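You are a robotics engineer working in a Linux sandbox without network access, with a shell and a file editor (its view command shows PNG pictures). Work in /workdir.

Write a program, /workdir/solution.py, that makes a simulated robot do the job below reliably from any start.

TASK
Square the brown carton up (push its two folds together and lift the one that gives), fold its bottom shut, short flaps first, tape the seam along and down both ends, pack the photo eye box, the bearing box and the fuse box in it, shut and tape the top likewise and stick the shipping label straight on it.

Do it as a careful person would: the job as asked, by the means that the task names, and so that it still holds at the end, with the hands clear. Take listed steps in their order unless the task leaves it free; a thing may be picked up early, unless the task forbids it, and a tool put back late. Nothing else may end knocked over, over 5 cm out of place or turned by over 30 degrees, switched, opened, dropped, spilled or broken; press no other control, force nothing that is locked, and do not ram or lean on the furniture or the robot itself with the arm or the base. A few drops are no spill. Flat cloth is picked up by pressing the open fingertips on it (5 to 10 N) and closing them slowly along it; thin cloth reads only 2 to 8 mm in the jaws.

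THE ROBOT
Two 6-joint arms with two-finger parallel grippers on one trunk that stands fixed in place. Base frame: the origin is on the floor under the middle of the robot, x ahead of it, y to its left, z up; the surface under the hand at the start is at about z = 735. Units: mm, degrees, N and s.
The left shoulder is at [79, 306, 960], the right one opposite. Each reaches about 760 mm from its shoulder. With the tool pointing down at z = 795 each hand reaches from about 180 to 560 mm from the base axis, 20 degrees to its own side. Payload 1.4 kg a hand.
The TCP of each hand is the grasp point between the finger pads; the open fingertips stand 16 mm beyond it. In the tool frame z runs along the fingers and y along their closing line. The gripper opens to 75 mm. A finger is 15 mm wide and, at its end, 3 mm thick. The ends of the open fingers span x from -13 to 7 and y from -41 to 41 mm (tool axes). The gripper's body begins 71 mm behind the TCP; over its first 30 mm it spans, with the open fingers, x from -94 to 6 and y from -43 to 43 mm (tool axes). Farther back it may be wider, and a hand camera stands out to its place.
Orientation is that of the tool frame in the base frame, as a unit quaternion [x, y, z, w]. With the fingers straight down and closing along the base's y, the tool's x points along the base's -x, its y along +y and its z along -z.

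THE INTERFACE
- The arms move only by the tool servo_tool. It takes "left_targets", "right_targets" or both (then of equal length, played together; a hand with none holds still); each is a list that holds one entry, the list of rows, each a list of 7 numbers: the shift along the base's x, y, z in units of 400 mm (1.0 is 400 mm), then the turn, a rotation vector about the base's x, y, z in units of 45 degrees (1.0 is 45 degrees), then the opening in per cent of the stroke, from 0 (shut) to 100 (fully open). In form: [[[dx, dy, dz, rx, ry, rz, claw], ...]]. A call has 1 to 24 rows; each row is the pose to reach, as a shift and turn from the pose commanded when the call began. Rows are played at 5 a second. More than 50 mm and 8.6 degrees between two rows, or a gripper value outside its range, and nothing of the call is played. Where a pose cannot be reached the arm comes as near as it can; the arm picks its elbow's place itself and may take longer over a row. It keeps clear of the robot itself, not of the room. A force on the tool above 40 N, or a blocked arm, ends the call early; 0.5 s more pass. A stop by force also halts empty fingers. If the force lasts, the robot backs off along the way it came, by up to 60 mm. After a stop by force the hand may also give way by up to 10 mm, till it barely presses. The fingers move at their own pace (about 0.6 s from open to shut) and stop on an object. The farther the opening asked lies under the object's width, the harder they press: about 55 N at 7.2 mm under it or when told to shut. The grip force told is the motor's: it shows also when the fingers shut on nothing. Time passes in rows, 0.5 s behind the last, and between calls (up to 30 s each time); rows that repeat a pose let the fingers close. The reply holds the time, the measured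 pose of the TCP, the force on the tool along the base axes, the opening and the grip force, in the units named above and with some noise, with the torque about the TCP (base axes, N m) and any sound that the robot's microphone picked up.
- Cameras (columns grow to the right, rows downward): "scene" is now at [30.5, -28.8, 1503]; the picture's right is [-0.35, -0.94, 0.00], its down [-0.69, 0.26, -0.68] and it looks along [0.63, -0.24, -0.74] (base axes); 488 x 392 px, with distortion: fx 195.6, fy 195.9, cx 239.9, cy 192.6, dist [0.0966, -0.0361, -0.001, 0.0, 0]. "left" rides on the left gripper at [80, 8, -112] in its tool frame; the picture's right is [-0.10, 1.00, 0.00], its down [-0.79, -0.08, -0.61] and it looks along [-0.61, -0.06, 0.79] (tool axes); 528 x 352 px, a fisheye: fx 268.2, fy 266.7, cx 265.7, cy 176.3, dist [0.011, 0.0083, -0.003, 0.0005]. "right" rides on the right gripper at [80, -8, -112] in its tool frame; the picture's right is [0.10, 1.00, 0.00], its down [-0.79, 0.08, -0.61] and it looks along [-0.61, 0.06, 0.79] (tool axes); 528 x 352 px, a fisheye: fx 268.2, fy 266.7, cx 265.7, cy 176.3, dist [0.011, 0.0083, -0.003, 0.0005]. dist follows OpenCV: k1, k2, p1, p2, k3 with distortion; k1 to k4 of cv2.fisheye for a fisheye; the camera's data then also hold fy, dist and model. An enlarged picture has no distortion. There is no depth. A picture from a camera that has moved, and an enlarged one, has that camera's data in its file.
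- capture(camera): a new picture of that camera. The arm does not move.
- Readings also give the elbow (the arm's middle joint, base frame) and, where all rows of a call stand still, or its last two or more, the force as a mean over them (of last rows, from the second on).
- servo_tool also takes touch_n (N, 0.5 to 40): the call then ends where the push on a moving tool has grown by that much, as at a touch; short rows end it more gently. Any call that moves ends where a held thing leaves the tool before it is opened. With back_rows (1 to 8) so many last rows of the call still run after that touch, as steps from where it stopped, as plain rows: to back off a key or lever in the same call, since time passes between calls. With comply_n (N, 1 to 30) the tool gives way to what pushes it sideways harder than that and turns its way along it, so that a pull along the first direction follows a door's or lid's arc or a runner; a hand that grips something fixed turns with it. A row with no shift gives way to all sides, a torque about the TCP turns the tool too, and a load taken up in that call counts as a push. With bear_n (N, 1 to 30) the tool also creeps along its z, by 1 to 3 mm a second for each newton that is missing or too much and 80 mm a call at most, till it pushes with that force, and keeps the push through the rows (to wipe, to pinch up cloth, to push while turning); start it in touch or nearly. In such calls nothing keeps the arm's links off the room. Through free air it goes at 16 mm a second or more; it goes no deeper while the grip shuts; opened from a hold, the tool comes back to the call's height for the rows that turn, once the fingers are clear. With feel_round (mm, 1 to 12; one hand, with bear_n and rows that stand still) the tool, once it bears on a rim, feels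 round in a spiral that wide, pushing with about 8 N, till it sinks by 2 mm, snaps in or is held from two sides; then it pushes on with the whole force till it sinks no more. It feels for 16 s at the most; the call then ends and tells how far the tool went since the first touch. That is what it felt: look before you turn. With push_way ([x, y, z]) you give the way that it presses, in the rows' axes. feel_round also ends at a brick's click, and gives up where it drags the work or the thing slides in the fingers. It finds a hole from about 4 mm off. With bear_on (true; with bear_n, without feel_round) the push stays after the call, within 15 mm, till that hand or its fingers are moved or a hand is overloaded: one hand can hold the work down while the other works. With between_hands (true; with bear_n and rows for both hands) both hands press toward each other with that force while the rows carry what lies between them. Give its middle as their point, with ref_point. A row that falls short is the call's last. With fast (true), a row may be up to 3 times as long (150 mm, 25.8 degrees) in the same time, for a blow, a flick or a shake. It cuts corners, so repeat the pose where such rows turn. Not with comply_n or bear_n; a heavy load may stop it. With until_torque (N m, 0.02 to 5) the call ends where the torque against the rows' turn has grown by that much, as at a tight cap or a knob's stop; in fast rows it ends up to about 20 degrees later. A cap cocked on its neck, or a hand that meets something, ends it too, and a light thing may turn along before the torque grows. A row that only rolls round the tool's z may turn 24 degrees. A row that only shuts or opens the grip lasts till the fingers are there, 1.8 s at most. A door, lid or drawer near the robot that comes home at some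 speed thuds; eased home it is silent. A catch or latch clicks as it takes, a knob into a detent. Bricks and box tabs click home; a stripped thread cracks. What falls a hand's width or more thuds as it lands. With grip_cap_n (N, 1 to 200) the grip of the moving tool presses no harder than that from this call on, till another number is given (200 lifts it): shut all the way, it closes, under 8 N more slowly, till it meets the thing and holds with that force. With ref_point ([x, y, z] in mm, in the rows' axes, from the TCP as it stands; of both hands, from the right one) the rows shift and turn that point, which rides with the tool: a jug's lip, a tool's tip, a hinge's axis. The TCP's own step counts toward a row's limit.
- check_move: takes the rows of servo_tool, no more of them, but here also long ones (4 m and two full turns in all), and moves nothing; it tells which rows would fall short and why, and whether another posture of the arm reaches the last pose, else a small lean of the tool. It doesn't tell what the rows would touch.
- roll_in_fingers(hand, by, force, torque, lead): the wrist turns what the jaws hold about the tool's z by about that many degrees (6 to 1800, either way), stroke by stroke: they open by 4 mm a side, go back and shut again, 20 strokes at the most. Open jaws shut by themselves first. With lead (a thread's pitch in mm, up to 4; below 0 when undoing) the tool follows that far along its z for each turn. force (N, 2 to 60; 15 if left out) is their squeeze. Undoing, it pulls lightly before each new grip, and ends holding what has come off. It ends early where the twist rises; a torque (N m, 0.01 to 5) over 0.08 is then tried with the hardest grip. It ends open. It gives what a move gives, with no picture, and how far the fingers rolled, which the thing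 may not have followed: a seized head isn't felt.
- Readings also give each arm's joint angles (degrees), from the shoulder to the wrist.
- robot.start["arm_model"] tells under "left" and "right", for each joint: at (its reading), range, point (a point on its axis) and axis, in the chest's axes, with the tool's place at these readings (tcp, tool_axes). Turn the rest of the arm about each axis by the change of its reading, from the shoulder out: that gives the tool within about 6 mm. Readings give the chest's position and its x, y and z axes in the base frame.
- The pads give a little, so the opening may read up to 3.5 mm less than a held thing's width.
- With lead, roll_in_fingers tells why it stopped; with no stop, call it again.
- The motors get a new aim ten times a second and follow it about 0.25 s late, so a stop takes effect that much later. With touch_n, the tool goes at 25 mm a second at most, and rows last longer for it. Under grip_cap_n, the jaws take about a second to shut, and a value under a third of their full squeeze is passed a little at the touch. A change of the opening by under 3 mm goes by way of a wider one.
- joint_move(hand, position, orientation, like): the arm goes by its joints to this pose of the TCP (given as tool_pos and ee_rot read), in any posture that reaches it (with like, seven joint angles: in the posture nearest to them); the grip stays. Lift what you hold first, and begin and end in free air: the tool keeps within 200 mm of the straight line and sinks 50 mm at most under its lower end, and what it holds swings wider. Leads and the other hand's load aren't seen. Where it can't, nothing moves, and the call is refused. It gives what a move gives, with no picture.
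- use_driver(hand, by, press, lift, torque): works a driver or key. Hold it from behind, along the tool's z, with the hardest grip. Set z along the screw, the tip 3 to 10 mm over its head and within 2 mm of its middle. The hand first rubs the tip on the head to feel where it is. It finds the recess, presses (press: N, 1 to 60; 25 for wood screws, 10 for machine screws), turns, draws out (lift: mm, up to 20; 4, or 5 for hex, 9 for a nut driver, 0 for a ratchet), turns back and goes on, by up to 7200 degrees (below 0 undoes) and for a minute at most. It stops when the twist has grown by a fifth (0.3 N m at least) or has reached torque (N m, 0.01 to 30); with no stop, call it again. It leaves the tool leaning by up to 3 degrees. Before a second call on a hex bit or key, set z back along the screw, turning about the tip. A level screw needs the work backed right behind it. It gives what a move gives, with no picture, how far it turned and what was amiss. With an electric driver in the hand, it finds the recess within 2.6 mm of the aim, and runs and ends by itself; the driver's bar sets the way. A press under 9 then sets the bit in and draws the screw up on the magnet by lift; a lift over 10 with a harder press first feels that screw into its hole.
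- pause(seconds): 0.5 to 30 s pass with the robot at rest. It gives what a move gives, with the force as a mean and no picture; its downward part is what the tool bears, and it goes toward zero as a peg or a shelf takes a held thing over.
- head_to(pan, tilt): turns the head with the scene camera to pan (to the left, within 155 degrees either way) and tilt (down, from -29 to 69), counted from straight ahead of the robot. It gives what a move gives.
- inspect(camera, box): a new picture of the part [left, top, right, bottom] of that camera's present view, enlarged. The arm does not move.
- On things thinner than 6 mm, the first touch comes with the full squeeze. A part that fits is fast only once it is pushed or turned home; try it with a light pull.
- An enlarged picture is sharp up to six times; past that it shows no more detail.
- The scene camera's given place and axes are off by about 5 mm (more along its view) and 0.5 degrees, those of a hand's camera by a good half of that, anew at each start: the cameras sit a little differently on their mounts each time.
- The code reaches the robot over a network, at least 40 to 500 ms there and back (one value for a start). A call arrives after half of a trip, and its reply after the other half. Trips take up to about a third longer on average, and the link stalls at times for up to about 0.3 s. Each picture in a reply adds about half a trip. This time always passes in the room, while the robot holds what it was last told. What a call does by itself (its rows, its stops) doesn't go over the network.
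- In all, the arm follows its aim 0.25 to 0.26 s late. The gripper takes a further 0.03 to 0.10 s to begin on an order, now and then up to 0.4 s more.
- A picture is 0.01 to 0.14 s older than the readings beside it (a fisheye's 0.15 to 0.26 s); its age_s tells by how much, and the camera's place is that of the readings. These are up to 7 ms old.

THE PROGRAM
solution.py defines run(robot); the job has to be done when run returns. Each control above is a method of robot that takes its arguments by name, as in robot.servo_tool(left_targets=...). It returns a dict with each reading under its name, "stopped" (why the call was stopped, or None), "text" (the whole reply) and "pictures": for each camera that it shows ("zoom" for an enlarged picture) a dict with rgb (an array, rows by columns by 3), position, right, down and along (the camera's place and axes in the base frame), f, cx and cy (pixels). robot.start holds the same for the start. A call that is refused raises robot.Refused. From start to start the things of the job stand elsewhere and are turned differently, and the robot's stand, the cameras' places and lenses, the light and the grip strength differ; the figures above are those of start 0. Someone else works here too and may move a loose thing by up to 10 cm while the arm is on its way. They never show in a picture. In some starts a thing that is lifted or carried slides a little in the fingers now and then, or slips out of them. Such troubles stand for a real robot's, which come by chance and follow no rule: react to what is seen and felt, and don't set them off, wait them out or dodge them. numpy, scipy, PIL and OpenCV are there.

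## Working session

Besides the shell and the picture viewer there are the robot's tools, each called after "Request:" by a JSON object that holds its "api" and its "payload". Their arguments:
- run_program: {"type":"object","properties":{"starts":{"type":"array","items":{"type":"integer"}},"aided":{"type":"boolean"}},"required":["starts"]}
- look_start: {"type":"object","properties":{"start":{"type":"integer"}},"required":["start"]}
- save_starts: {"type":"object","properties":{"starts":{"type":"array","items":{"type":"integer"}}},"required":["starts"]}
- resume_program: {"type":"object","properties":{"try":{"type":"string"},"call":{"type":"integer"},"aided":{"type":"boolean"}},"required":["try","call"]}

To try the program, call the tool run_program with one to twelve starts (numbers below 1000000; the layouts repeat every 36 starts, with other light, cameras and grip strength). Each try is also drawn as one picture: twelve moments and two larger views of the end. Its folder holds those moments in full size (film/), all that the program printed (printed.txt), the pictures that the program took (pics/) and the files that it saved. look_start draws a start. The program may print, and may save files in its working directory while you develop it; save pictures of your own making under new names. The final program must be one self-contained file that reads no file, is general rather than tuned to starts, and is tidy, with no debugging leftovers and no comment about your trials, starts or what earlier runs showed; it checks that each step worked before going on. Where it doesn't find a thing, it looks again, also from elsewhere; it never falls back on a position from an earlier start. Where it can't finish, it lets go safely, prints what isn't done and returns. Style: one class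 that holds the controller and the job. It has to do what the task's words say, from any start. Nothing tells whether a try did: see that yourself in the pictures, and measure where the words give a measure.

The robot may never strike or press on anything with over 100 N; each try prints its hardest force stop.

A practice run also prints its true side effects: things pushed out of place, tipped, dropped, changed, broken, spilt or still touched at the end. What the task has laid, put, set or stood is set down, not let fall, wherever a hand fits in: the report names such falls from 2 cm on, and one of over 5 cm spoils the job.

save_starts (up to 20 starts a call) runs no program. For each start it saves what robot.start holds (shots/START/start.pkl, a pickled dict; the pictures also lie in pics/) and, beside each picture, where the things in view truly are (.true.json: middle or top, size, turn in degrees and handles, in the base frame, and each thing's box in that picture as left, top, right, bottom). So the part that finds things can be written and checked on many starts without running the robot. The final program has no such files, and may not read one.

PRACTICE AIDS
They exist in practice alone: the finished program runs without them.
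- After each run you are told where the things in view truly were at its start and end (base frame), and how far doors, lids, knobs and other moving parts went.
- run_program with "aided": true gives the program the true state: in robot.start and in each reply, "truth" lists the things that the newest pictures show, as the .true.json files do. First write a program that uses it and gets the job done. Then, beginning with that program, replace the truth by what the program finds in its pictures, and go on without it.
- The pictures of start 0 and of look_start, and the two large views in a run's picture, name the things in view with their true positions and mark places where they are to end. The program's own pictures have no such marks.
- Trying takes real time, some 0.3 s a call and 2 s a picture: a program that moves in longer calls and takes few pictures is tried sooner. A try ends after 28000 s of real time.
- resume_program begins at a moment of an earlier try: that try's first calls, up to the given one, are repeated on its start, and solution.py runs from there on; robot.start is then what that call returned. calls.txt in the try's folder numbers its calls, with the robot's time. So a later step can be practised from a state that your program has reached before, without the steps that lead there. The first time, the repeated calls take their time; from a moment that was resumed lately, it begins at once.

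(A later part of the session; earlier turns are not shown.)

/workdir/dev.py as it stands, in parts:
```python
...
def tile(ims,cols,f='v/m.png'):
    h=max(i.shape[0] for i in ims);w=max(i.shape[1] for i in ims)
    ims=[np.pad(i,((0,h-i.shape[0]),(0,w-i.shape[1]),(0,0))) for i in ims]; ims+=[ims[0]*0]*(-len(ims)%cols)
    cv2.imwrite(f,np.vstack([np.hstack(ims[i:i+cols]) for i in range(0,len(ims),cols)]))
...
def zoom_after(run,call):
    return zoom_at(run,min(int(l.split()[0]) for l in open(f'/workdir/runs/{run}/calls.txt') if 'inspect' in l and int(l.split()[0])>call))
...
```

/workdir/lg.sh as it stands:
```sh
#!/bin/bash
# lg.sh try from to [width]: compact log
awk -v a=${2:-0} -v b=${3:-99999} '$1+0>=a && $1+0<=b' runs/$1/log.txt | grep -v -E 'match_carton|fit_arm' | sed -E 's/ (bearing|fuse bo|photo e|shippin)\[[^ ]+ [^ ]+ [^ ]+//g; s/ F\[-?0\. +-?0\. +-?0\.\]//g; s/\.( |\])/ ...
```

Request:
{"api": "run_program", "payload": {"starts": [110,114,118,121,123,125,126,128,129,130,132,133], "aided": true}}

```text
start 110: the program ran to its end; ended at 1643 s after 634 calls; force stops 0; side effects: none; picture: runs/052_start110/film.png
truly, at the start (base frame, mm): brown carton middle [452.0, -105.0, 737.0], turned -106.0 degrees; photo eye box middle [467.0, 216.0, 754.0], turned 10.0 degrees; brown carton inside top [409.0, -93.0, 813.0], turned -106.0 degrees; bearing box middle [478.0, 68.0, 750.0], turned 49.0 degrees; fuse box middle [435.0, 335.0, 748.0], turned -135.0 degrees; shipping label middle [680.0, 174.0, 810.0], turned -120.0 degrees; brown carton front bottom flap middle [367.0, -81.0, 737.0], turned to 0.0 degrees (shut 90.0, open 0.0); brown carton left bottom flap middle [380.0, -48.0, 743.0], turned to 0.0 degrees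 (shut 90.0, open 0.0); brown carton back bottom flap middle [325.0, -225.0, 746.0], turned to 0.0 degrees (shut 90.0, open 0.0); brown carton left wall middle [462.0, -72.0, 743.0], turned to 2.0 degrees (shut 90.0, open 0.0); brown carton back wall middle [411.0, -249.0, 746.0], turned to 178.0 degrees (shut 90.0, open 0.0); brown carton left top flap middle [543.0, -95.0, 743.0], turned to 0.0 degrees (shut 90.0, open 0.0); brown carton front top flap middle [538.0, -130.0, 737.0], turned to 0.0 degrees (shut 90.0, open 0.0); brown carton back top flap middle [496.0, -274.0, 746.0], turned to 0.0 degrees (shut 90.0, open 0.0)
truly, at the end (base frame, mm): brown carton middle [366.0, 17.0, 787.0], turned 17.0 degrees; fuse box middle [444.0, -75.0, 755.0], turned -164.0 degrees; shipping label middle [384.0, -30.0, 840.0], turned -72.0 degrees
truly, parts that move: brown carton front bottom flap turns from 90 (shut) to 0 (open) degrees: 0 at the start, -1.4 to 90.4 on the way, 90 at the end; brown carton left bottom flap turns from 90 (shut) to 0 (open) degrees: 0 at the start, 0 to 155.8 on the way, 89.7 at the end; brown carton back bottom flap turns from 90 (shut) to 0 (open) degrees: 0 at the start, -1.5 to 90.4 on the way, 90 at the end; brown carton left wall turns from 90 (shut) to 0 (open) degrees: 2 at the start, 2 to 135 on the way, 87.4 at the end; brown carton back wall turns from 90 (shut) to 0 (open) degrees: 178 at the start, 45 to 178 on the way, 92.6 at the end; brown carton left top flap turns from 90 (shut) to 0 (open) degrees: 0 at the start, 0 to 156.3 on the way, 91.2 at the end; brown carton front top flap turns from 90 (shut) to 0 (open) degrees: 0 at the start, -2.3 to 90.3 on the way, 90.3 at the end; brown carton back top flap turns from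 90 (shut) to 0 (open) degrees: 0 at the start, -0.4 to 90.4 on the way, 90.1 at the end

start 114: the program ran to its end; ended at 1170 s after 491 calls; force stops 0; side effects: none; picture: runs/052_start114/film.png
truly, at the start (base frame, mm): brown carton middle [506.0, -168.0, 737.0], turned -78.0 degrees; photo eye box middle [433.0, 25.0, 754.0], turned -134.0 degrees; brown carton inside top [463.0, -178.0, 813.0], turned -78.0 degrees; bearing box middle [464.0, 181.0, 750.0], turned -98.0 degrees; fuse box middle [579.0, 40.0, 748.0], turned 132.0 degrees; shipping label middle [743.0, 64.0, 810.0], turned -67.0 degrees; brown carton front bottom flap middle [419.0, -187.0, 737.0], turned to 0.0 degrees (shut 90.0, open 0.0); brown carton left bottom flap middle [416.0, -152.0, 743.0], turned to 0.0 degrees (shut 90.0, open 0.0); brown carton back bottom flap middle [451.0, -334.0, 746.0], turned to 0.0 degrees (shut 90.0, open 0.0); brown carton left wall middle [499.0, -134.0, 743.0], turned to 2.0 degrees (shut 90.0, open 0.0); brown carton back wall middle [538.0, -315.0, 746.0], turned to 178.0 degrees (shut 90.0, open 0.0); brown carton left top flap middle [582.0, -116.0, 743.0], turned to 0.0 degrees (shut 90.0, open 0.0); brown carton front top flap middle [593.0, -149.0, 737.0], turned to 0.0 degrees (shut 90.0, open 0.0); brown carton back top flap middle [625.0, -296.0, 746.0], turned to 0.0 degrees (shut 90.0, open 0.0)
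truly, at the end (base frame, mm): brown carton middle [441.0, -69.0, 787.0], turned 4.0 degrees; fuse box middle [489.0, -174.0, 755.0], turned -177.0 degrees; shipping label middle [451.0, -174.0, 840.0], turned -86.0 degrees
truly, parts that move: brown carton front bottom flap turns from 90 (shut) to 0 (open) degrees: 0 at the start, -0.2 to 90.4 on the way, 90 at the end; brown carton left bottom flap turns from 90 (shut) to 0 (open) degrees: 0 at the start, 0 to 157.3 on the way, 89.7 at the end; brown carton back bottom flap turns from 90 (shut) to 0 (open) degrees: 0 at the start, -1.5 to 90.4 on the way, 90 at the end; brown carton left wall turns from 90 (shut) to 0 (open) degrees: 2 at the start, 2 to 135 on the way, 87.5 at the end; brown carton back wall turns from 90 (shut) to 0 (open) degrees: 178 at the start, 45 to 178 on the way, 92.5 at the end; brown carton left top flap turns from 90 (shut) to 0 (open) degrees: 0 at the start, 0 to 156.5 on the way, 94.8 at the end; brown carton front top flap turns from 90 (shut) to 0 (open) degrees: 0 at the start, -2.2 to 90.4 on the way, 90.3 at the end; brown carton back top flap turns from 90 (shut) to 0 (open) degrees: 0 at the start, 0 to 90.4 on the way, 90.2 at the end

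start 118: the program ran to its end; ended at 1169 s after 436 calls; force stops 0; side effects: none; picture: runs/052_start118/film.png
truly, at the start (base frame, mm): brown carton middle [426.0, -90.0, 737.0], turned -82.0 degrees; photo eye box middle [330.0, 256.0, 754.0], turned -130.0 degrees; brown carton inside top [381.0, -96.0, 813.0], turned -82.0 degrees; bearing box middle [286.0, 29.0, 750.0], turned -159.0 degrees; fuse box middle [439.0, 183.0, 748.0], turned 178.0 degrees; shipping label middle [601.0, 21.0, 810.0], turned -74.0 degrees; brown carton left bottom flap middle [337.0, -67.0, 743.0], turned to 0.0 degrees (shut 90.0, open 0.0); brown carton front bottom flap middle [338.0, -102.0, 737.0], turned to 0.0 degrees (shut 90.0, open 0.0); brown carton left wall middle [421.0, -55.0, 743.0], turned to 2.0 degrees (shut 90.0, open 0.0); brown carton back bottom flap middle [358.0, -251.0, 746.0], turned to 0.0 degrees (shut 90.0, open 0.0); brown carton back wall middle [446.0, -239.0, 746.0], turned to 178.0 degrees (shut 90.0, open 0.0); brown carton left top flap middle [505.0, -44.0, 743.0], turned to 0.0 degrees (shut 90.0, open 0.0); brown carton front top flap middle [514.0, -78.0, 737.0], turned to 0.0 degrees (shut 90.0, open 0.0); brown carton back top flap middle [534.0, -226.0, 746.0], turned to 0.0 degrees (shut 90.0, open 0.0); label feeder middle [626.0, 28.0, 772.0], turned -74.0 degrees
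truly, at the end (base frame, mm): brown carton middle [433.0, -126.0, 787.0], turned 5.0 degrees; fuse box middle [487.0, -230.0, 755.0], turned -174.0 degrees; shipping label middle [439.0, -170.0, 840.0], turned -85.0 degrees
truly, parts that move: brown carton left bottom flap turns from 90 (shut) to 0 (open) degrees: 0 at the start, 0 to 158.8 on the way, 89.7 at the end; brown carton front bottom flap turns from 90 (shut) to 0 (open) degrees: 0 at the start, 0 to 90.4 on the way, 90 at the end; brown carton left wall turns from 90 (shut) to 0 (open) degrees: 2 at the start, 2 to 135 on the way, 87.6 at the end; brown carton back bottom flap turns from 90 (shut) to 0 (open) degrees: 0 at the start, 0 to 90.4 on the way, 90 at the end; brown carton back wall turns from 90 (shut) to 0 (open) degrees: 178 at the start, 45 to 178 on the way, 92.4 at the end; brown carton left top flap turns from 90 (shut) to 0 (open) degrees: 0 at the start, -1.5 to 158.6 on the way, 92.8 at the end; brown carton front top flap turns from 90 (shut) to 0 (open) degrees: 0 at the start, -4.3 to 90.4 on the way, 90.3 at the end; brown carton back top flap turns from 90 (shut) to 0 (open) degrees: 0 at the start, 0 to 90.4 on the way, 90.1 at the end

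start 121: the program ran to its end; ended at 1108 s after 453 calls; force stops 0; side effects: none; picture: runs/052_start121/film.png
truly, at the start (base frame, mm): brown carton middle [319.0, 6.0, 737.0], turned -53.0 degrees; photo eye box middle [239.0, 201.0, 754.0], turned 82.0 degrees; brown carton inside top [283.0, -21.0, 813.0], turned -53.0 degrees; bearing box middle [420.0, 202.0, 750.0], turned 156.0 degrees; fuse box middle [305.0, 329.0, 748.0], turned -83.0 degrees; shipping label middle [570.0, 159.0, 810.0], turned -104.0 degrees; brown carton front bottom flap middle [248.0, -48.0, 737.0], turned to 0.0 degrees (shut 90.0, open 0.0); brown carton back wall middle [409.0, -114.0, 746.0], turned to 178.0 degrees (shut 90.0, open 0.0); brown carton left bottom flap middle [230.0, -17.0, 743.0], turned to 0.0 degrees (shut 90.0, open 0.0); brown carton left wall middle [298.0, 34.0, 743.0], turned to 2.0 degrees (shut 90.0, open 0.0); brown carton back bottom flap middle [338.0, -168.0, 746.0], turned to 0.0 degrees (shut 90.0, open 0.0); brown carton front top flap middle [390.0, 59.0, 737.0], turned to 0.0 degrees (shut 90.0, open 0.0); brown carton left top flap middle [366.0, 85.0, 743.0], turned to 0.0 degrees (shut 90.0, open 0.0); brown carton back top flap middle [480.0, -61.0, 746.0], turned to 0.0 degrees (shut 90.0, open 0.0); label feeder middle [595.0, 153.0, 772.0], turned -104.0 degrees; carton leaflet middle [726.0, -181.0, 868.0], turned -93.0 degrees
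truly, at the end (base frame, mm): brown carton middle [355.0, 12.0, 787.0], turned 17.0 degrees; fuse box middle [422.0, -79.0, 755.0], turned 18.0 degrees; shipping label middle [390.0, -92.0, 841.0], turned -73.0 degrees
truly, parts that move: brown carton front bottom flap turns from 90 (shut) to 0 (open) degrees: 0 at the start, -1.4 to 90.5 on the way, 90 at the end; brown carton back wall turns from 90 (shut) to 0 (open) degrees: 178 at the start, 45 to 178 on the way, 92 at the end; brown carton left bottom flap turns from 90 (shut) to 0 (open) degrees: 0 at the start, 0 to 157.7 on the way, 89.7 at the end; brown carton left wall turns from 90 (shut) to 0 (open) degrees: 2 at the start, 2 to 135 on the way, 88 at the end; brown carton back bottom flap turns from 90 (shut) to 0 (open) degrees: 0 at the start, 0 to 90.6 on the way, 90 at the end; brown carton front top flap turns from 90 (shut) to 0 (open) degrees: 0 at the start, -3 to 90.4 on the way, 90.3 at the end; brown carton left top flap turns from 90 (shut) to 0 (open) degrees: 0 at the start, 0 to 154.3 on the way, 92.7 at the end; brown carton back top flap turns from 90 (shut) to 0 (open) degrees: 0 at the start, -0.1 to 90.5 on the way, 90.3 at the end

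start 123: the program ran to its end; ended at 1229 s after 450 calls; force stops 0; side effects: none; picture: runs/052_start123/film.png
truly, at the start (base frame, mm): brown carton middle [387.0, -277.0, 737.0], turned -58.0 degrees; photo eye box middle [313.0, 63.0, 754.0], turned 130.0 degrees; brown carton inside top [349.0, -301.0, 813.0], turned -58.0 degrees; bearing box middle [341.0, -70.0, 750.0], turned -117.0 degrees; fuse box middle [414.0, 141.0, 748.0], turned -117.0 degrees; shipping label middle [539.0, 87.0, 810.0], turned -98.0 degrees; brown carton front bottom flap middle [311.0, -324.0, 737.0], turned to 0.0 degrees (shut 90.0, open 0.0); brown carton left bottom flap middle [296.0, -292.0, 743.0], turned to 0.0 degrees (shut 90.0, open 0.0); brown carton left wall middle [369.0, -247.0, 743.0], turned to 2.0 degrees (shut 90.0, open 0.0); brown carton back bottom flap middle [390.0, -452.0, 746.0], turned to 0.0 degrees (shut 90.0, open 0.0); brown carton back wall middle [465.0, -405.0, 746.0], turned to 178.0 degrees (shut 90.0, open 0.0); brown carton left top flap middle [441.0, -203.0, 743.0], turned to 0.0 degrees (shut 90.0, open 0.0); brown carton front top flap middle [463.0, -231.0, 737.0], turned to 0.0 degrees (shut 90.0, open 0.0); brown carton back top flap middle [541.0, -358.0, 746.0], turned to 0.0 degrees (shut 90.0, open 0.0); label feeder middle [565.0, 84.0, 772.0], turned -98.0 degrees; red tape gun middle [535.0, -603.0, 764.0], turned 6.0 degrees
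truly, at the end (base frame, mm): brown carton middle [424.0, -39.0, 787.0], turned 7.0 degrees; fuse box middle [475.0, -141.0, 755.0], turned -173.0 degrees; shipping label middle [431.0, -84.0, 840.0], turned -82.0 degrees
truly, parts that move: brown carton front bottom flap turns from 90 (shut) to 0 (open) degrees: 0 at the start, -0.5 to 90.4 on the way, 90 at the end; brown carton left bottom flap turns from 90 (shut) to 0 (open) degrees: 0 at the start, 0 to 156.7 on the way, 89.7 at the end; brown carton left wall turns from 90 (shut) to 0 (open) degrees: 2 at the start, 2 to 135 on the way, 87.9 at the end; brown carton back bottom flap turns from 90 (shut) to 0 (open) degrees: 0 at the start, 0 to 90.5 on the way, 90 at the end; brown carton back wall turns from 90 (shut) to 0 (open) degrees: 178 at the start, 45 to 178 on the way, 92.1 at the end; brown carton left top flap turns from 90 (shut) to 0 (open) degrees: 0 at the start, 0 to 156.1 on the way, 93.5 at the end; brown carton front top flap turns from 90 (shut) to 0 (open) degrees: 0 at the start, -2.5 to 90.4 on the way, 90.4 at the end; brown carton back top flap turns from 90 (shut) to 0 (open) degrees: 0 at the start, 0 to 90.4 on the way, 90.1 at the end

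start 125: the program ran to its end; ended at 1096 s after 414 calls; force stops 0; side effects: none; picture: runs/052_start125/film.png
truly, at the start (base frame, mm): brown carton middle [411.0, -225.0, 737.0], turned -90.0 degrees; photo eye box middle [283.0, -29.0, 754.0], turned 4.0 degrees; brown carton inside top [366.0, -225.0, 813.0], turned -90.0 degrees; bearing box middle [345.0, 99.0, 750.0], turned 62.0 degrees; fuse box middle [481.0, 106.0, 748.0], turned -100.0 degrees; shipping label middle [586.0, 25.0, 810.0], turned -90.0 degrees; brown carton front bottom flap middle [322.0, -225.0, 737.0], turned to 0.0 degrees (shut 90.0, open 0.0); brown carton left bottom flap middle [326.0, -190.0, 743.0], turned to 0.0 degrees (shut 90.0, open 0.0); brown carton back bottom flap middle [322.0, -375.0, 746.0], turned to 0.0 degrees (shut 90.0, open 0.0); brown carton left wall middle [411.0, -190.0, 743.0], turned to 2.0 degrees (shut 90.0, open 0.0); brown carton back wall middle [411.0, -375.0, 746.0], turned to 178.0 degrees (shut 90.0, open 0.0); brown carton left top flap middle [496.0, -190.0, 743.0], turned to 0.0 degrees (shut 90.0, open 0.0); brown carton front top flap middle [500.0, -225.0, 737.0], turned to 0.0 degrees (shut 90.0, open 0.0); brown carton back top flap middle [500.0, -375.0, 746.0], turned to 0.0 degrees (shut 90.0, open 0.0)
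truly, at the end (base frame, mm): brown carton middle [448.0, -63.0, 787.0], turned 3.0 degrees; fuse box middle [497.0, -169.0, 755.0], turned 3.0 degrees; shipping label middle [452.0, -109.0, 840.0], turned -87.0 degrees
truly, parts that move: brown carton front bottom flap turns from 90 (shut) to 0 (open) degrees: 0 at the start, -0.9 to 90.5 on the way, 90 at the end; brown carton left bottom flap turns from 90 (shut) to 0 (open) degrees: 0 at the start, 0 to 157 on the way, 89.7 at the end; brown carton back bottom flap turns from 90 (shut) to 0 (open) degrees: 0 at the start, 0 to 90.6 on the way, 90 at the end; brown carton left wall turns from 90 (shut) to 0 (open) degrees: 2 at the start, 2 to 135 on the way, 88 at the end; brown carton back wall turns from 90 (shut) to 0 (open) degrees: 178 at the start, 45 to 178 on the way, 92 at the end; brown carton left top flap turns from 90 (shut) to 0 (open) degrees: 0 at the start, 0 to 165.8 on the way, 90.8 at the end; brown carton front top flap turns from 90 (shut) to 0 (open) degrees: 0 at the start, -2.7 to 90.4 on the way, 90.3 at the end; brown carton back top flap turns from 90 (shut) to 0 (open) degrees: 0 at the start, -1.8 to 90.5 on the way, 90.2 at the end

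start 126: the program ran to its end; ended at 1382 s after 610 calls; force stops 0; side effects: none; picture: runs/052_start126/film.png
truly, at the start (base frame, mm): brown carton middle [511.0, -225.0, 737.0], turned -90.0 degrees; photo eye box middle [411.0, 91.0, 754.0], turned -116.0 degrees; brown carton inside top [466.0, -225.0, 813.0], turned -90.0 degrees; bearing box middle [578.0, -10.0, 750.0], turned -131.0 degrees; fuse box middle [367.0, -11.0, 748.0], turned 22.0 degrees; shipping label middle [686.0, 25.0, 810.0], turned -90.0 degrees; brown carton front bottom flap middle [422.0, -225.0, 737.0], turned to 0.0 degrees (shut 90.0, open 0.0); brown carton left bottom flap middle [426.0, -190.0, 743.0], turned to 0.0 degrees (shut 90.0, open 0.0); brown carton back bottom flap middle [422.0, -375.0, 746.0], turned to 0.0 degrees (shut 90.0, open 0.0); brown carton left wall middle [511.0, -190.0, 743.0], turned to 2.0 degrees (shut 90.0, open 0.0); brown carton back wall middle [511.0, -375.0, 746.0], turned to 178.0 degrees (shut 90.0, open 0.0); brown carton left top flap middle [596.0, -190.0, 743.0], turned to 0.0 degrees (shut 90.0, open 0.0); brown carton front top flap middle [600.0, -225.0, 737.0], turned to 0.0 degrees (shut 90.0, open 0.0); brown carton back top flap middle [600.0, -375.0, 746.0], turned to 0.0 degrees (shut 90.0, open 0.0)
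truly, at the end (base frame, mm): brown carton middle [437.0, -84.0, 787.0], turned 11.0 degrees; fuse box middle [495.0, -184.0, 755.0], turned 13.0 degrees; shipping label middle [450.0, -126.0, 840.0], turned -79.0 degrees
truly, parts that move: brown carton front bottom flap turns from 90 (shut) to 0 (open) degrees: 0 at the start, 0 to 90.4 on the way, 90 at the end; brown carton left bottom flap turns from 90 (shut) to 0 (open) degrees: 0 at the start, 0 to 158.2 on the way, 89.7 at the end; brown carton back bottom flap turns from 90 (shut) to 0 (open) degrees: 0 at the start, -1.5 to 90.4 on the way, 90 at the end; brown carton left wall turns from 90 (shut) to 0 (open) degrees: 2 at the start, 2 to 135 on the way, 87.5 at the end; brown carton back wall turns from 90 (shut) to 0 (open) degrees: 178 at the start, 45 to 178 on the way, 92.5 at the end; brown carton left top flap turns from 90 (shut) to 0 (open) degrees: 0 at the start, 0 to 157 on the way, 92.3 at the end; brown carton front top flap turns from 90 (shut) to 0 (open) degrees: 0 at the start, -1.9 to 90.4 on the way, 90.3 at the end; brown carton back top flap turns from 90 (shut) to 0 (open) degrees: 0 at the start, -0.5 to 90.5 on the way, 90.1 at the end

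start 128: the program ran to its end; ended at 1195 s after 465 calls; force stops 1, the hardest at 40 N; side effects: none; picture: runs/052_start128/film.png
truly, at the start (base frame, mm): brown carton middle [393.0, -208.0, 737.0], turned -89.0 degrees; photo eye box middle [326.0, 65.0, 754.0], turned 20.0 degrees; brown carton inside top [349.0, -209.0, 813.0], turned -89.0 degrees; bearing box middle [436.0, 24.0, 750.0], turned -169.0 degrees; fuse box middle [456.0, 170.0, 748.0], turned 69.0 degrees; shipping label middle [599.0, -33.0, 810.0], turned -57.0 degrees; brown carton left bottom flap middle [308.0, -175.0, 743.0], turned to 0.0 degrees (shut 90.0, open 0.0); brown carton front bottom flap middle [305.0, -210.0, 737.0], turned to 0.0 degrees (shut 90.0, open 0.0); brown carton left wall middle [393.0, -173.0, 743.0], turned to 2.0 degrees (shut 90.0, open 0.0); brown carton back bottom flap middle [307.0, -360.0, 746.0], turned to 0.0 degrees (shut 90.0, open 0.0); brown carton back wall middle [396.0, -358.0, 746.0], turned to 178.0 degrees (shut 90.0, open 0.0); brown carton left top flap middle [478.0, -171.0, 743.0], turned to 0.0 degrees (shut 90.0, open 0.0); brown carton front top flap middle [482.0, -207.0, 737.0], turned to 0.0 degrees (shut 90.0, open 0.0); brown carton back top flap middle [485.0, -356.0, 746.0], turned to 0.0 degrees (shut 90.0, open 0.0); label feeder middle [621.0, -19.0, 772.0], turned -57.0 degrees; red tape gun middle [435.0, -579.0, 764.0], turned 29.0 degrees
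truly, at the end (base frame, mm): brown carton middle [464.0, -359.0, 787.0], turned 175.0 degrees; fuse box middle [504.0, -316.0, 755.0], turned 175.0 degrees; shipping label middle [467.0, -250.0, 840.0], turned -94.0 degrees; brown carton right wall middle [355.0, -273.0, 787.0], turned to 87.5 degrees (shut 90.0, open 0.0); brown carton right top flap middle [393.0, -275.0, 832.0], turned to 92.9 degrees (shut 90.0, open 0.0)
truly, parts that move: brown carton left bottom flap turns from 90 (shut) to 0 (open) degrees: 0 at the start, 0 to 158.5 on the way, 89.7 at the end; brown carton front bottom flap turns from 90 (shut) to 0 (open) degrees: 0 at the start, 0 to 90.5 on the way, 90 at the end; brown carton left wall turns from 90 (shut) to 0 (open) degrees: 2 at the start, 2 to 135 on the way, 87.5 at the end; brown carton back bottom flap turns from 90 (shut) to 0 (open) degrees: 0 at the start, -1.5 to 90.4 on the way, 90 at the end; brown carton back wall turns from 90 (shut) to 0 (open) degrees: 178 at the start, 45 to 178 on the way, 92.5 at the end; brown carton left top flap turns from 90 (shut) to 0 (open) degrees: 0 at the start, -1.9 to 155.5 on the way, 94 at the end; brown carton front top flap turns from 90 (shut) to 0 (open) degrees: 0 at the start, -0.2 to 90.4 on the way, 90.3 at the end; brown carton back top flap turns from 90 (shut) to 0 (open) degrees: 0 at the start, -5.8 to 90.4 on the way, 90.3 at the end

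start 129: the program ran to its end; ended at 1702 s after 605 calls; force stops 0; side effects: none; picture: runs/052_start129/film.png
truly, at the start (base frame, mm): brown carton middle [305.0, -122.0, 737.0], turned -74.0 degrees; photo eye box middle [284.0, 66.0, 754.0], turned -25.0 degrees; brown carton inside top [262.0, -134.0, 813.0], turned -74.0 degrees; bearing box middle [384.0, 169.0, 750.0], turned -49.0 degrees; fuse box middle [444.0, 310.0, 748.0], turned -36.0 degrees; shipping label middle [527.0, 55.0, 810.0], turned -65.0 degrees; brown carton left wall middle [295.0, -89.0, 743.0], turned to 2.0 degrees (shut 90.0, open 0.0); brown carton front bottom flap middle [219.0, -146.0, 737.0], turned to 0.0 degrees (shut 90.0, open 0.0); brown carton left bottom flap middle [213.0, -112.0, 743.0], turned to 0.0 degrees (shut 90.0, open 0.0); brown carton back wall middle [345.0, -267.0, 746.0], turned to 178.0 degrees (shut 90.0, open 0.0); brown carton back bottom flap middle [260.0, -291.0, 746.0], turned to 0.0 degrees (shut 90.0, open 0.0); brown carton left top flap middle [377.0, -66.0, 743.0], turned to 0.0 degrees (shut 90.0, open 0.0); brown carton front top flap middle [390.0, -98.0, 737.0], turned to 0.0 degrees (shut 90.0, open 0.0); brown carton back top flap middle [431.0, -243.0, 746.0], turned to 0.0 degrees (shut 90.0, open 0.0); label feeder middle [551.0, 66.0, 772.0], turned -65.0 degrees; red tape gun middle [397.0, -477.0, 764.0], turned 1.0 degrees
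truly, at the end (base frame, mm): brown carton middle [458.0, -203.0, 787.0], turned -175.0 degrees; fuse box middle [489.0, -152.0, 755.0], turned 6.0 degrees; shipping label middle [445.0, -99.0, 840.0], turned -84.0 degrees; red tape gun middle [390.0, -480.0, 764.0], turned 3.0 degrees
truly, parts that move: brown carton left wall turns from 90 (shut) to 0 (open) degrees: 2 at the start, 2 to 135 on the way, 87.8 at the end; brown carton front bottom flap turns from 90 (shut) to 0 (open) degrees: 0 at the start, 0 to 90.5 on the way, 90 at the end; brown carton left bottom flap turns from 90 (shut) to 0 (open) degrees: 0 at the start, 0 to 160 on the way, 89.7 at the end; brown carton back wall turns from 90 (shut) to 0 (open) degrees: 178 at the start, 45 to 178 on the way, 92.2 at the end; brown carton back bottom flap turns from 90 (shut) to 0 (open) degrees: 0 at the start, -1.5 to 90.4 on the way, 90 at the end; brown carton left top flap turns from 90 (shut) to 0 (open) degrees: 0 at the start, 0 to 153.4 on the way, 92.2 at the end; brown carton front top flap turns from 90 (shut) to 0 (open) degrees: 0 at the start, -3.9 to 90.4 on the way, 90.2 at the end; brown carton back top flap turns from 90 (shut) to 0 (open) degrees: 0 at the start, -2.1 to 90.3 on the way, 90.2 at the end

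start 130: the program ran to its end; ended at 1068 s after 432 calls; force stops 0; side effects: none; picture: runs/052_start130/film.png
truly, at the start (base frame, mm): brown carton middle [421.0, -156.0, 737.0], turned -109.0 degrees; photo eye box middle [320.0, 56.0, 754.0], turned -78.0 degrees; brown carton inside top [378.0, -142.0, 813.0], turned -109.0 degrees; bearing box middle [420.0, 108.0, 750.0], turned -25.0 degrees; fuse box middle [374.0, 234.0, 748.0], turned -131.0 degrees; shipping label middle [603.0, 56.0, 810.0], turned -71.0 degrees; brown carton front bottom flap middle [336.0, -128.0, 737.0], turned to 0.0 degrees (shut 90.0, open 0.0); brown carton left bottom flap middle [351.0, -96.0, 743.0], turned to 0.0 degrees (shut 90.0, open 0.0); brown carton back bottom flap middle [289.0, -270.0, 746.0], turned to 0.0 degrees (shut 90.0, open 0.0); brown carton left wall middle [432.0, -123.0, 743.0], turned to 2.0 degrees (shut 90.0, open 0.0); brown carton back wall middle [373.0, -298.0, 746.0], turned to 178.0 degrees (shut 90.0, open 0.0); brown carton front top flap middle [505.0, -184.0, 737.0], turned to 0.0 degrees (shut 90.0, open 0.0); brown carton left top flap middle [512.0, -150.0, 743.0], turned to 0.0 degrees (shut 90.0, open 0.0); brown carton back top flap middle [457.0, -326.0, 746.0], turned to 0.0 degrees (shut 90.0, open 0.0); label feeder middle [627.0, 65.0, 772.0], turned -71.0 degrees
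truly, at the end (base frame, mm): brown carton middle [440.0, -102.0, 787.0], turned 10.0 degrees; fuse box middle [493.0, -200.0, 755.0], turned -171.0 degrees; shipping label middle [447.0, -145.0, 840.0], turned -80.0 degrees
truly, parts that move: brown carton front bottom flap turns from 90 (shut) to 0 (open) degrees: 0 at the start, -1.5 to 90.6 on the way, 90 at the end; brown carton left bottom flap turns from 90 (shut) to 0 (open) degrees: 0 at the start, 0 to 158.1 on the way, 89.7 at the end; brown carton back bottom flap turns from 90 (shut) to 0 (open) degrees: 0 at the start, -1.5 to 90.7 on the way, 90 at the end; brown carton left wall turns from 90 (shut) to 0 (open) degrees: 2 at the start, 2 to 135 on the way, 88.7 at the end; brown carton back wall turns from 90 (shut) to 0 (open) degrees: 178 at the start, 45 to 178 on the way, 91.3 at the end; brown carton front top flap turns from 90 (shut) to 0 (open) degrees: 0 at the start, -4 to 90.2 on the way, 90.2 at the end; brown carton left top flap turns from 90 (shut) to 0 (open) degrees: 0 at the start, -1.4 to 156.8 on the way, 92.9 at the end; brown carton back top flap turns from 90 (shut) to 0 (open) degrees: 0 at the start, -0.1 to 90.6 on the way, 90.2 at the end

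start 132: the program ran to its end; ended at 1352 s after 517 calls; force stops 0; side effects: none; picture: runs/052_start132/film.png
truly, at the start (base frame, mm): brown carton middle [514.0, -95.0, 737.0], turned -91.0 degrees; photo eye box middle [476.0, 108.0, 754.0], turned 100.0 degrees; brown carton inside top [469.0, -94.0, 813.0], turned -91.0 degrees; bearing box middle [322.0, 187.0, 750.0], turned -112.0 degrees; fuse box middle [296.0, -79.0, 748.0], turned -109.0 degrees; shipping label middle [584.0, 168.0, 810.0], turned -84.0 degrees; brown carton front bottom flap middle [425.0, -94.0, 737.0], turned to 0.0 degrees (shut 90.0, open 0.0); brown carton left bottom flap middle [430.0, -59.0, 743.0], turned to 0.0 degrees (shut 90.0, open 0.0); brown carton back bottom flap middle [423.0, -244.0, 746.0], turned to 0.0 degrees (shut 90.0, open 0.0); brown carton left wall middle [515.0, -60.0, 743.0], turned to 2.0 degrees (shut 90.0, open 0.0); brown carton back wall middle [512.0, -245.0, 746.0], turned to 178.0 degrees (shut 90.0, open 0.0); brown carton left top flap middle [600.0, -61.0, 743.0], turned to 0.0 degrees (shut 90.0, open 0.0); brown carton front top flap middle [603.0, -96.0, 737.0], turned to 0.0 degrees (shut 90.0, open 0.0)
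truly, at the end (base frame, mm): brown carton middle [395.0, 69.0, 788.0], turned 8.0 degrees; photo eye box middle [413.0, 27.0, 761.0], turned -175.0 degrees; brown carton inside top [406.0, -7.0, 743.0], turned 8.0 degrees; bearing box middle [390.0, -53.0, 756.0], turned -171.0 degrees; fuse box middle [455.0, -35.0, 755.0], turned 6.0 degrees; shipping label middle [584.0, 168.0, 810.0], turned -84.0 degrees
truly, parts that move: brown carton front bottom flap turns from 90 (shut) to 0 (open) degrees: 0 at the start, 0 to 90.4 on the way, 89.9 at the end; brown carton left bottom flap turns from 90 (shut) to 0 (open) degrees: 0 at the start, 0 to 155.7 on the way, 89.7 at the end; brown carton back bottom flap turns from 90 (shut) to 0 (open) degrees: 0 at the start, -0.2 to 90.5 on the way, 89.9 at the end; brown carton left wall turns from 90 (shut) to 0 (open) degrees: 2 at the start, 2 to 135 on the way, 87.8 at the end; brown carton back wall turns from 90 (shut) to 0 (open) degrees: 178 at the start, 45 to 178 on the way, 92.2 at the end; brown carton left top flap turns from 90 (shut) to 0 (open) degrees: 0 at the start, 0 to 156.4 on the way, 92.6 at the end; brown carton front top flap turns from 90 (shut) to 0 (open) degrees: 0 at the start, -3.8 to 90.3 on the way, 51 at the end; brown carton back top flap turns from 90 (shut) to 0 (open) degrees: 0 at the start, -1.3 to 2.5 on the way, 1.4 at the end
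Stopped: the long flaps do not shut. Not done: fold the long flaps and tape the seam of the top; put the tape gun back; lay the label on; press the label on

start 133: the program ran to its end; ended at 1040 s after 436 calls; force stops 0; side effects: none; picture: runs/052_start133/film.png
truly, at the start (base frame, mm): brown carton middle [337.0, -215.0, 737.0], turned -75.0 degrees; photo eye box middle [271.0, -4.0, 754.0], turned -93.0 degrees; brown carton inside top [294.0, -227.0, 813.0], turned -75.0 degrees; bearing box middle [435.0, -9.0, 750.0], turned -81.0 degrees; fuse box middle [394.0, 181.0, 748.0], turned -23.0 degrees; shipping label middle [562.0, 113.0, 810.0], turned -102.0 degrees; brown carton left bottom flap middle [246.0, -203.0, 743.0], turned to 0.0 degrees (shut 90.0, open 0.0); brown carton left wall middle [328.0, -181.0, 743.0], turned to 2.0 degrees (shut 90.0, open 0.0); brown carton front bottom flap middle [251.0, -238.0, 737.0], turned to 0.0 degrees (shut 90.0, open 0.0); brown carton left top flap middle [410.0, -159.0, 743.0], turned to 0.0 degrees (shut 90.0, open 0.0); brown carton front top flap middle [423.0, -192.0, 737.0], turned to 0.0 degrees (shut 90.0, open 0.0); brown carton back bottom flap middle [289.0, -383.0, 746.0], turned to 0.0 degrees (shut 90.0, open 0.0); brown carton back wall middle [375.0, -360.0, 746.0], turned to 178.0 degrees (shut 90.0, open 0.0); brown carton back top flap middle [461.0, -337.0, 746.0], turned to 0.0 degrees (shut 90.0, open 0.0); label feeder middle [587.0, 108.0, 772.0], turned -102.0 degrees
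truly, at the end (base frame, mm): brown carton middle [436.0, -80.0, 787.0], turned 1.0 degrees; fuse box middle [474.0, -187.0, 755.0], turned 1.0 degrees; shipping label middle [436.0, -126.0, 840.0], turned -90.0 degrees
truly, parts that move: brown carton left bottom flap turns from 90 (shut) to 0 (open) degrees: 0 at the start, 0 to 159.6 on the way, 89.7 at the end; brown carton left wall turns from 90 (shut) to 0 (open) degrees: 2 at the start, 2 to 135 on the way, 87.6 at the end; brown carton front bottom flap turns from 90 (shut) to 0 (open) degrees: 0 at the start, -0.3 to 90.5 on the way, 90 at the end; brown carton left top flap turns from 90 (shut) to 0 (open) degrees: 0 at the start, 0 to 157.2 on the way, 93.3 at the end; brown carton front top flap turns from 90 (shut) to 0 (open) degrees: 0 at the start, -2.8 to 90.4 on the way, 90.4 at the end; brown carton back bottom flap turns from 90 (shut) to 0 (open) degrees: 0 at the start, -1.5 to 90.4 on the way, 90 at the end; brown carton back wall turns from 90 (shut) to 0 (open) degrees: 178 at the start, 45 to 178 on the way, 92.4 at the end; brown carton back top flap turns from 90 (shut) to 0 (open) degrees: 0 at the start, -0.2 to 90.4 on the way, 90.1 at the end
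```

```bash
cd /workdir; cp -r src src_052; cat > ov.sh <<'E'
#!/bin/bash
for d in runs/$1_start*; do s=${d##*start}; grep -E 'let_go|STOP|REACH|REFUSED|Traceback|push_box' $d/log.txt | grep -v 'STOP.*held thing left' | awk '{$2="";$3=""; print}' | sed "s/^/$s: /; s/RuntimeError: //" | cut -c1-130; done
E
chmod +x ov.sh; ./ov.sh 052; ./lg.sh 052_start132 372 517 150 | grep -v -E 'match_c|refind|gun grip'
```

```text
110: 369   let_go stopped in row 11 (right hand): the held thing left the tool; the commanded pose is now the measured one
110: 461   let_go the right hand has no way there
118: 272   let_go the bearing box is not in the fingers
125: 177   REACH left hand out of reach, approached as far as the arm can: row 3 (row 3: the arm would meet the other arm; short b
125: 179   REACH left hand out of reach, approached as far as the arm can: row 2 (row 2: the arm would meet the other arm; short b
125: 356   REACH left hand out of reach, approached as far as the arm can: row 2 (row 2: the arm would meet the other arm; short b
125: 357   REFUSED joint_move it found no way there; nothing moved
125: 358   REACH left hand out of reach, approached as far as the arm can: row 7 (row 7: the arm would meet the other arm; short b
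125: 359   REFUSED joint_move it found no way there; nothing moved
125: 360   REACH left hand out of reach, approached as far as the arm can: row 1 (row 1: the arm would meet the other arm; short b
126: 81   let_go the hands could not be located
128: 118   STOP servo_tool stopped in row 4 (left hand): the force on the tool passed its limit at 40 N (the readings [16, 36, 0, 
129: 224   REACH left hand out of reach, approached as far as the arm can: row 3 (row 3: the arm would meet the other arm; short b
129: 226   REACH left hand out of reach, approached as far as the arm can: row 2 (row 2: the arm would meet the other arm; short b
129: 228   REACH left hand out of reach, approached as far as the arm can: row 2 (row 2: the arm would meet the other arm; short b
129: 230   REACH left hand out of reach, approached as far as the arm can: row 2 (row 2: the arm would meet the other arm; short b
129: 232   REACH left hand out of reach, approached as far as the arm can: row 2 (row 2: the arm would meet the other arm; short b
129: 234   REACH left hand out of reach, approached as far as the arm can: row 2 (row 2: the arm would meet the other arm; short b
129: 236   REACH left hand out of reach, approached as far as the arm can: row 2 (row 2: the arm would meet the other arm; short b
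129: 238   REACH left hand out of reach, approached as far as the arm can: row 2 (row 2: the arm would meet the other arm; short b
129: 240   REACH left hand out of reach, approached as far as the arm can: row 2 (row 2: the arm would meet the other arm; short b
129: 242   REACH left hand out of reach, approached as far as the arm can: row 2 (row 2: the arm would meet the other arm; short b
129: 244   REACH left hand out of reach, approached as far as the arm can: row 3 (row 3: the arm would meet the other arm; short b
129: 417   let_go the long flaps do not shut
129: 448   let_go the long flaps do not shut
129: 489   let_go the long flaps do not lie flat
132: 291   let_go the hand did not get round the bearing box
132: 381   let_go the long flaps do not shut
132: 401   let_go the long flaps do not shut
132: 437   let_go the long flaps do not shut
132: 467   let_go the long flaps do not shut
132: 488   let_go the long flaps do not shut
132: 508   let_go the long flaps do not shut
 372 887 56 l [394 18 789] e[-2 2 -0] F[2 -7 0] w48 | r [442 -134 789] e[-1 -2 -4] F[-2 7 0] w48
 373 891 56 l [391 23 789] e[1 -1 0] F[2 -7 0] w48 | r [435 -129 789] e[3 -4 -4] F[-2 7 0] w48
 374 894 56 l [378 70 859] e[-1 1 -3] w48 | r [448 -177 859] e[-2 0 -3] w48
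 377 902 56 measure: 0 [416.2 -56.6 16.1] Bw=92 brown c[394, 16, 788]y16t90
 379 910 58 l [392 28 895] e[-2 1 1] w0 | r [441 -142 895] e[-2 -1 -1] w0
 381 917 58 l [410 -35 846] e[-8 18 -5] F[0 -0 -7] w0 | r [422 -78 846] e[7 -32 -8] F[-0 0 -7] w0
 381 917 58 let_go RuntimeError: the long flaps do not shut
 382 920 58 l [402 -18 960] e[0 0 -4] w12
 383 923 58 r [429 -100 960] e[0 -1 -5] w12
 385 933 58 ==== 13 fold the long flaps and tape the seam of the top
 386 933 59 measure: 2 [402.3 -15.3 17.9] brown c[379, 56, 787]y19t90 btf=2
 388 936 60 haul [402.3 -15.3 17.9] -> [393.8 -31.7 20.4]
 388 936 61 squeeze half 78 [402.3 -15.3 17.9] -> [393.8 -31.7 20.4]
 391 949 61 l [373 76 789] e[-0 1 3] w48 | r [432 -107 789] e[1 -0 1] w48
 392 951 61 l [378 60 789] e[-3 2 1] F[2 -7 0] w48 | r [427 -91 789] e[-1 -1 -5] F[-2 7 0] w48
 393 955 61 l [366 43 789] e[-0 1 1] F[2 -7 0] w48 | r [421 -106 789] e[2 -3 -4] F[-2 7 0] w48
 394 958 61 l [349 89 859] e[-2 0 -2] w48 | r [439 -152 859] e[-1 2 -3] w48
 397 965 61 measure: 0 [396.8 -32.1 19.7] brown c[371, 38, 787]y20t90
 399 974 63 l [367 51 895] e[-2 1 0] w0 | r [427 -115 895] e[0 -1 -3] w0
 401 981 63 l [389 -11 846] e[-6 11 -16] F[0 -0 -8] w0 | r [404 -53 846] e[-7 -16 -26] F[-0 0 -7] w0
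 401 981 63 let_go RuntimeError: the long flaps do not shut
 402 985 63 l [384 -1 960] e[-1 0 -2] w12
 403 988 63 r [397 -68 960] e[1 -1 -4] w12
 405 997 63 ==== 13 fold the long flaps and tape the seam of the top
 406 997 63 measure: 2 [369.9 27.8 19.6] brown c[344, 98, 787]y20t90 ftf=49
 408 1000 65 haul [369.9 27.8 19.6] -> [419 -61.9 14.9]
 408 1000 65 squeeze half 78 [369.9 27.8 19.6] -> [419 -61.9 14.9]
 411 1013 65 l [338 119 789] e[1 -1 2] w48 | r [402 -63 789] e[0 -0 4] w48
 412 1016 65 l [343 103 789] e[-2 1 1] F[2 -7 0] w48 | r [396 -47 789] e[4 -0 5] F[-2 7 0] w48
 413 1020 65 l [398 15 789] e[-2 1 1] F[2 -7 0] w48 | r [439 -139 789] e[3 -1 3] F[-2 7 0] w48
 414 1023 65 l [386 62 859] e[-2 1 -3] w48 | r [452 -186 859] e[-2 1 -3] w48
 416 1028 66 measure: 0 [419.3 -62.1 14 ] Bw=92 brown c[401, 11, 788]y15t90
 416 1028 67 haul [419.3 -62.1 14 ] -> [419 -61.9 14.9]
 416 1028 67 squeeze half 78 [419.3 -62.1 14 ] -> [419 -61.9 14.9]
 419 1039 67 l [396 31 789] e[0 1 1] w48 | r [443 -156 789] e[3 -0 2] w48
 420 1042 67 l [400 15 789] e[-1 2 1] F[2 -7 0] w48 | r [439 -139 789] e[1 -2 -1] F[-2 7 0] w48
 421 1046 67 l [398 15 789] e[1 2 1] F[2 -7 0] w48 | r [439 -139 789] e[2 -2 -1] F[-2 7 0] w48
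 422 1049 67 l [386 62 859] e[-0 -0 -1] w48 | r [452 -186 859] e[-1 1 -4] w48
 424 1055 68 measure: 0 [420.1 -61.9 14 ] Bw=92 brown c[402, 11, 788]y15t90 ltf=93
 424 1055 70 haul [420.1 -61.9 14 ] -> [419 -61.9 14.9]
 424 1055 70 squeeze half 78 [420.1 -61.9 14 ] -> [419 -61.9 14.9]
 427 1066 70 l [397 32 789] e[-1 1 1] w48 | r [443 -155 789] e[1 -2 2] w48
 428 1069 70 l [401 15 789] e[-0 2 1] F[2 -7 0] w48 | r [439 -139 789] e[-1 -1 -4] F[-2 7 0] w48
 429 1073 70 l [398 15 789] e[2 2 2] F[2 -7 0] w48 | r [439 -139 789] e[1 -2 -4] F[-2 7 0] w48
 430 1076 70 l [386 62 859] e[-1 0 -1] w48 | r [452 -186 859] e[-1 2 -4] w48
 433 1083 70 measure: 0 [421.3 -62.2 14.2] Bw=92 brown c[403, 10, 788]y15t90 ltf=93
 435 1093 73 l [400 23 895] e[-2 1 3] w0 | r [443 -148 895] e[-1 -1 -3] w0
 437 1099 73 l [416 -41 846] e[2 5 -18] F[0 -0 -8] w0 | r [427 -84 846] e[-9 -15 -27] F[-0 0 -7] w0
 437 1099 73 let_go RuntimeError: the long flaps do not shut
 438 1102 73 l [418 -36 960] e[1 -2 -1] w12
 439 1106 73 r [418 -98 960] e[-1 -1 -4] w12
 441 1115 73 ==== 13 fold the long flaps and tape the seam of the top
 442 1115 74 measure: 2 [405.9 -0.1 9.6] brown c[393, 74, 788]y10t90
 444 1118 76 haul [405.9 -0.1 9.6] -> [429.9 -78.7 13.1]
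 444 1118 76 squeeze half 78 [405.9 -0.1 9.6] -> [429.9 -78.7 13.1]
 447 1131 76 l [390 95 789] e[2 -1 3] w48 | r [422 -95 789] e[2 -1 1] w48
 448 1134 76 l [393 78 789] e[-3 1 1] F[1 -7 0] w48 | r [419 -78 789] e[0 -1 -1] F[-1 7 0] w48
 449 1138 76 l [412 -1 789] e[-2 2 1] F[2 -7 0] w48 | r [448 -156 789] e[1 -2 -2] F[-2 7 0] w48
 450 1141 76 l [401 46 859] e[-2 -0 -2] w48 | r [459 -204 859] e[-1 1 -4] w48
 453 1148 76 measure: 0 [430.9 -78.1 12.3] Bw=92 brown c[415, -5, 788]y13t90 ltf=92 lw=88
 453 1148 78 haul [430.9 -78.1 12.3] -> [429.9 -78.7 13.1]
 453 1148 78 squeeze half 78 [430.9 -78.1 12.3] -> [429.9 -78.7 13.1]
 456 1158 78 l [410 16 789] e[-0 1 2] w48 | r [452 -172 789] e[1 -2 2] w48
 457 1161 78 l [414 -1 789] e[-2 2 1] F[1 -7 0] w48 | r [448 -156 789] e[-0 -2 -4] F[-1 7 0] w48
 458 1164 78 l [412 -1 789] e[-0 1 2] F[2 -7 0] w48 | r [448 -156 789] e[1 -3 -4] F[-2 7 0] w48
 459 1168 78 l [401 46 859] e[-2 -1 -2] w48 | r [459 -204 859] e[-2 1 -1] w48
 462 1175 78 measure: 0 [431 -79 12.4] Bw=92 brown c[415, -5, 788]y13t90 ltf=92 lw=88
 465 1189 80 l [412 7 895] e[-1 1 1] w0 | r [450 -165 895] e[0 -0 -2] w0
 467 1196 80 l [426 -57 846] e[-20 9 -25] F[0 -0 -8] w0 | r [436 -100 846] e[-10 -16 -27] F[-0 0 -7] w0
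 467 1196 80 let_go RuntimeError: the long flaps do not shut
 468 1200 80 l [406 -49 960] e[-1 0 -4] w12
 469 1203 80 r [426 -116 960] e[1 -0 -4] w12
 472 1217 80 ==== 13 fold the long flaps and tape the seam of the top
 473 1217 81 measure: 2 [407 -10.9 4.4] brown c[401, 65, 788]y5t90
 475 1220 83 haul [407 -10.9 4.4] -> [419 -61.9 14.9]
 475 1220 83 squeeze half 78 [407 -10.9 4.4] -> [419 -61.9 14.9]
 478 1232 83 l [400 85 789] e[1 2 3] w48 | r [414 -107 789] e[1 -0 1] w48
 479 1235 83 l [401 68 789] e[-2 1 2] F[1 -7 0] w48 | r [413 -90 789] e[0 -1 0] F[-1 7 0] w48
 480 1238 83 l [398 15 789] e[-0 1 2] F[2 -7 0] w48 | r [439 -139 789] e[3 -1 1] F[-2 7 0] w48
 481 1242 83 l [386 62 859] e[-1 -0 -3] w48 | r [452 -186 859] e[-2 1 -3] w48
 484 1249 83 measure: 0 [422 -61.9 14.1] Bw=92 brown c[403, 11, 788]y15t90 ltf=93
 486 1258 85 l [400 24 895] e[-2 2 1] w0 | r [444 -148 895] e[2 0 1] w0
 488 1265 85 l [417 -41 846] e[-3 9 -20] F[0 -0 -8] w0 | r [427 -83 846] e[-19 -17 -30] F[-0 0 -7] w0
 488 1265 85 let_go RuntimeError: the long flaps do not shut
 489 1268 85 l [414 -32 960] e[-1 1 -4] w12
 490 1271 85 r [408 -100 960] e[-0 0 -4] w12
 493 1282 85 ==== 13 fold the long flaps and tape the seam of the top
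 494 1282 86 measure: 2 [405.3 -3.4 10.6] brown c[391, 70, 788]y11t90
 496 1286 88 haul [405.3 -3.4 10.6] -> [419 -61.9 14.9]
 496 1286 88 squeeze half 78 [405.3 -3.4 10.6] -> [419 -61.9 14.9]
 499 1298 88 l [387 91 789] e[0 0 3] w48 | r [423 -98 789] e[2 -1 3] w48
 500 1301 88 l [391 75 789] e[-2 1 2] F[1 -7 0] w48 | r [420 -81 789] e[-1 -1 -2] F[-1 7 0] w48
 501 1304 88 l [398 15 789] e[-1 2 2] F[2 -7 0] w48 | r [439 -139 789] e[0 -2 -3] F[-2 7 0] w48
 502 1307 88 l [386 62 859] e[-2 0 -3] w48 | r [452 -186 859] e[-1 2 -3] w48
 504 1313 88 measure: 0 [421.3 -61.4 14.1] Bw=92 brown c[402, 11, 788]y15t90
 506 1322 90 l [400 24 895] e[-1 1 2] w0 | r [443 -147 895] e[1 -0 1] w0
 508 1328 90 l [416 -40 846] e[1 5 -18] F[0 -0 -8] w0 | r [427 -83 846] e[-20 -17 -31] F[-0 0 -7] w0
 508 1328 90 let_go RuntimeError: the long flaps do not shut
 509 1332 90 l [417 -35 960] e[-1 -1 -2] w12
 510 1335 90 r [407 -100 960] e[1 -1 -3] w12
 515 1346 90 final brown c[395, 69, 788]y8t90 -550.0, 764.0], 16.0)]
 517 1352 90 end
```

```bash
cd /workdir; ./lg.sh 052_start132 330 372 170 | grep -v -E 'match_c|refind|gun grip'; python - <<'E'
from dev import *
ims=[]
for run,calls in (('052_start132',(352,376,385,405,441,493)),):
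    for c in calls: ims.append(cv2.imread(zoom_after(run,c)))
tile(ims,3)
E
```

```text
 330 771 50 l [456 -64 756] e[1 -1 3] w48
 331 774 50 l [449 -39 955] e[0 1 -2] w48
 331 774 50 ==== 12 fold the short flaps of the top
 334 781 50 measure: 0 [402.6 -46.2 -164.6] brown c[381, 27, 787]y16t90
 334 781 51 haul [402.6 -46.2 -164.6] -> [404.7 -46.3 -113.8]
 334 781 51 drag right carton [402.6 -46.2 -164.6] -> [404.7 -46.3 -113.8]
 337 791 51 r [382 28 881] e[-0 1 2] w30
 338 794 51 r [382 28 881] e[-0 -0 1] w3
 339 797 51 r [335 -15 881] e[2 -2 1] F[-1 -1 0] w3
 340 798 51 r [335 -15 881] e[0 -0 -0] w30
 341 800 51 r [335 -15 941] e[0 -2 -4] w30
 344 806 51 measure: 0 [407.2 -50.3 -116.3] brown c[338, -20, 787]y64t90 lw=88
 346 813 52 l [446 107 875] e[0 1 -3] w75 | r [324 -185 875] e[1 0 0] w75
 347 815 52 r [328 -177 809] e[-2 -2 0] w74
 348 820 52 l [421 57 788] e[1 -1 11] w35 | r [328 -177 809] e[-1 -1 -2] w75
 349 822 52 r [324 -185 875] e[-1 -0 -3] w75
 350 827 52 r [348 -135 788] e[2 4 6] w21 | l [421 57 788] e[0 -2 11] w35
 352 837 52 l [437 88 891] e[-0 1 -3] w74 | r [333 -166 891] e[-0 1 -2] w75
 355 844 53 measure: 0 [408.3 -44.2 -117.9] brown c[340, -11, 787]y62t90 ltf=93 lw=88
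 355 844 53 ==== 13 fold the long flaps and tape the seam of the top
 356 844 53 measure: 0 [408.3 -44.4 62 ] brown c[340, -11, 787]y62t90 ltf=93 lw=88
 358 847 54 haul [408.3 -44.4 62 ] -> [413.2 -54 15.8]
 358 847 54 drag right carton [408.3 -44.4 62 ] -> [413.2 -54 15.8]
 361 859 54 r [341 -8 881] e[-1 -1 2] w30
 362 862 54 r [341 -8 881] e[-1 -2 1] w3
 363 865 54 r [392 20 881] e[3 -5 0] F[1 0 0] w3
 364 866 54 r [392 20 881] e[1 -0 -0] w30
 365 868 54 r [392 20 941] e[1 -1 -0] w30
 368 874 54 measure: 0 [418.1 -57.8 17.3] Bw=92 brown c[395, 15, 787]y18t90
 368 874 56 haul [418.1 -57.8 17.3] -> [412.9 -53.1 15.9]
 368 874 56 squeeze half 78 [418.1 -57.8 17.3] -> [412.9 -53.1 15.9]
 371 884 56 l [389 34 789] e[-1 0 0] w48 | r [447 -150 789] e[1 -1 1] w48
 372 887 56 l [394 18 789] e[-2 2 -0] F[2 -7 0] w48 | r [442 -134 789] e[-1 -2 -4] F[-2 7 0] w48
```

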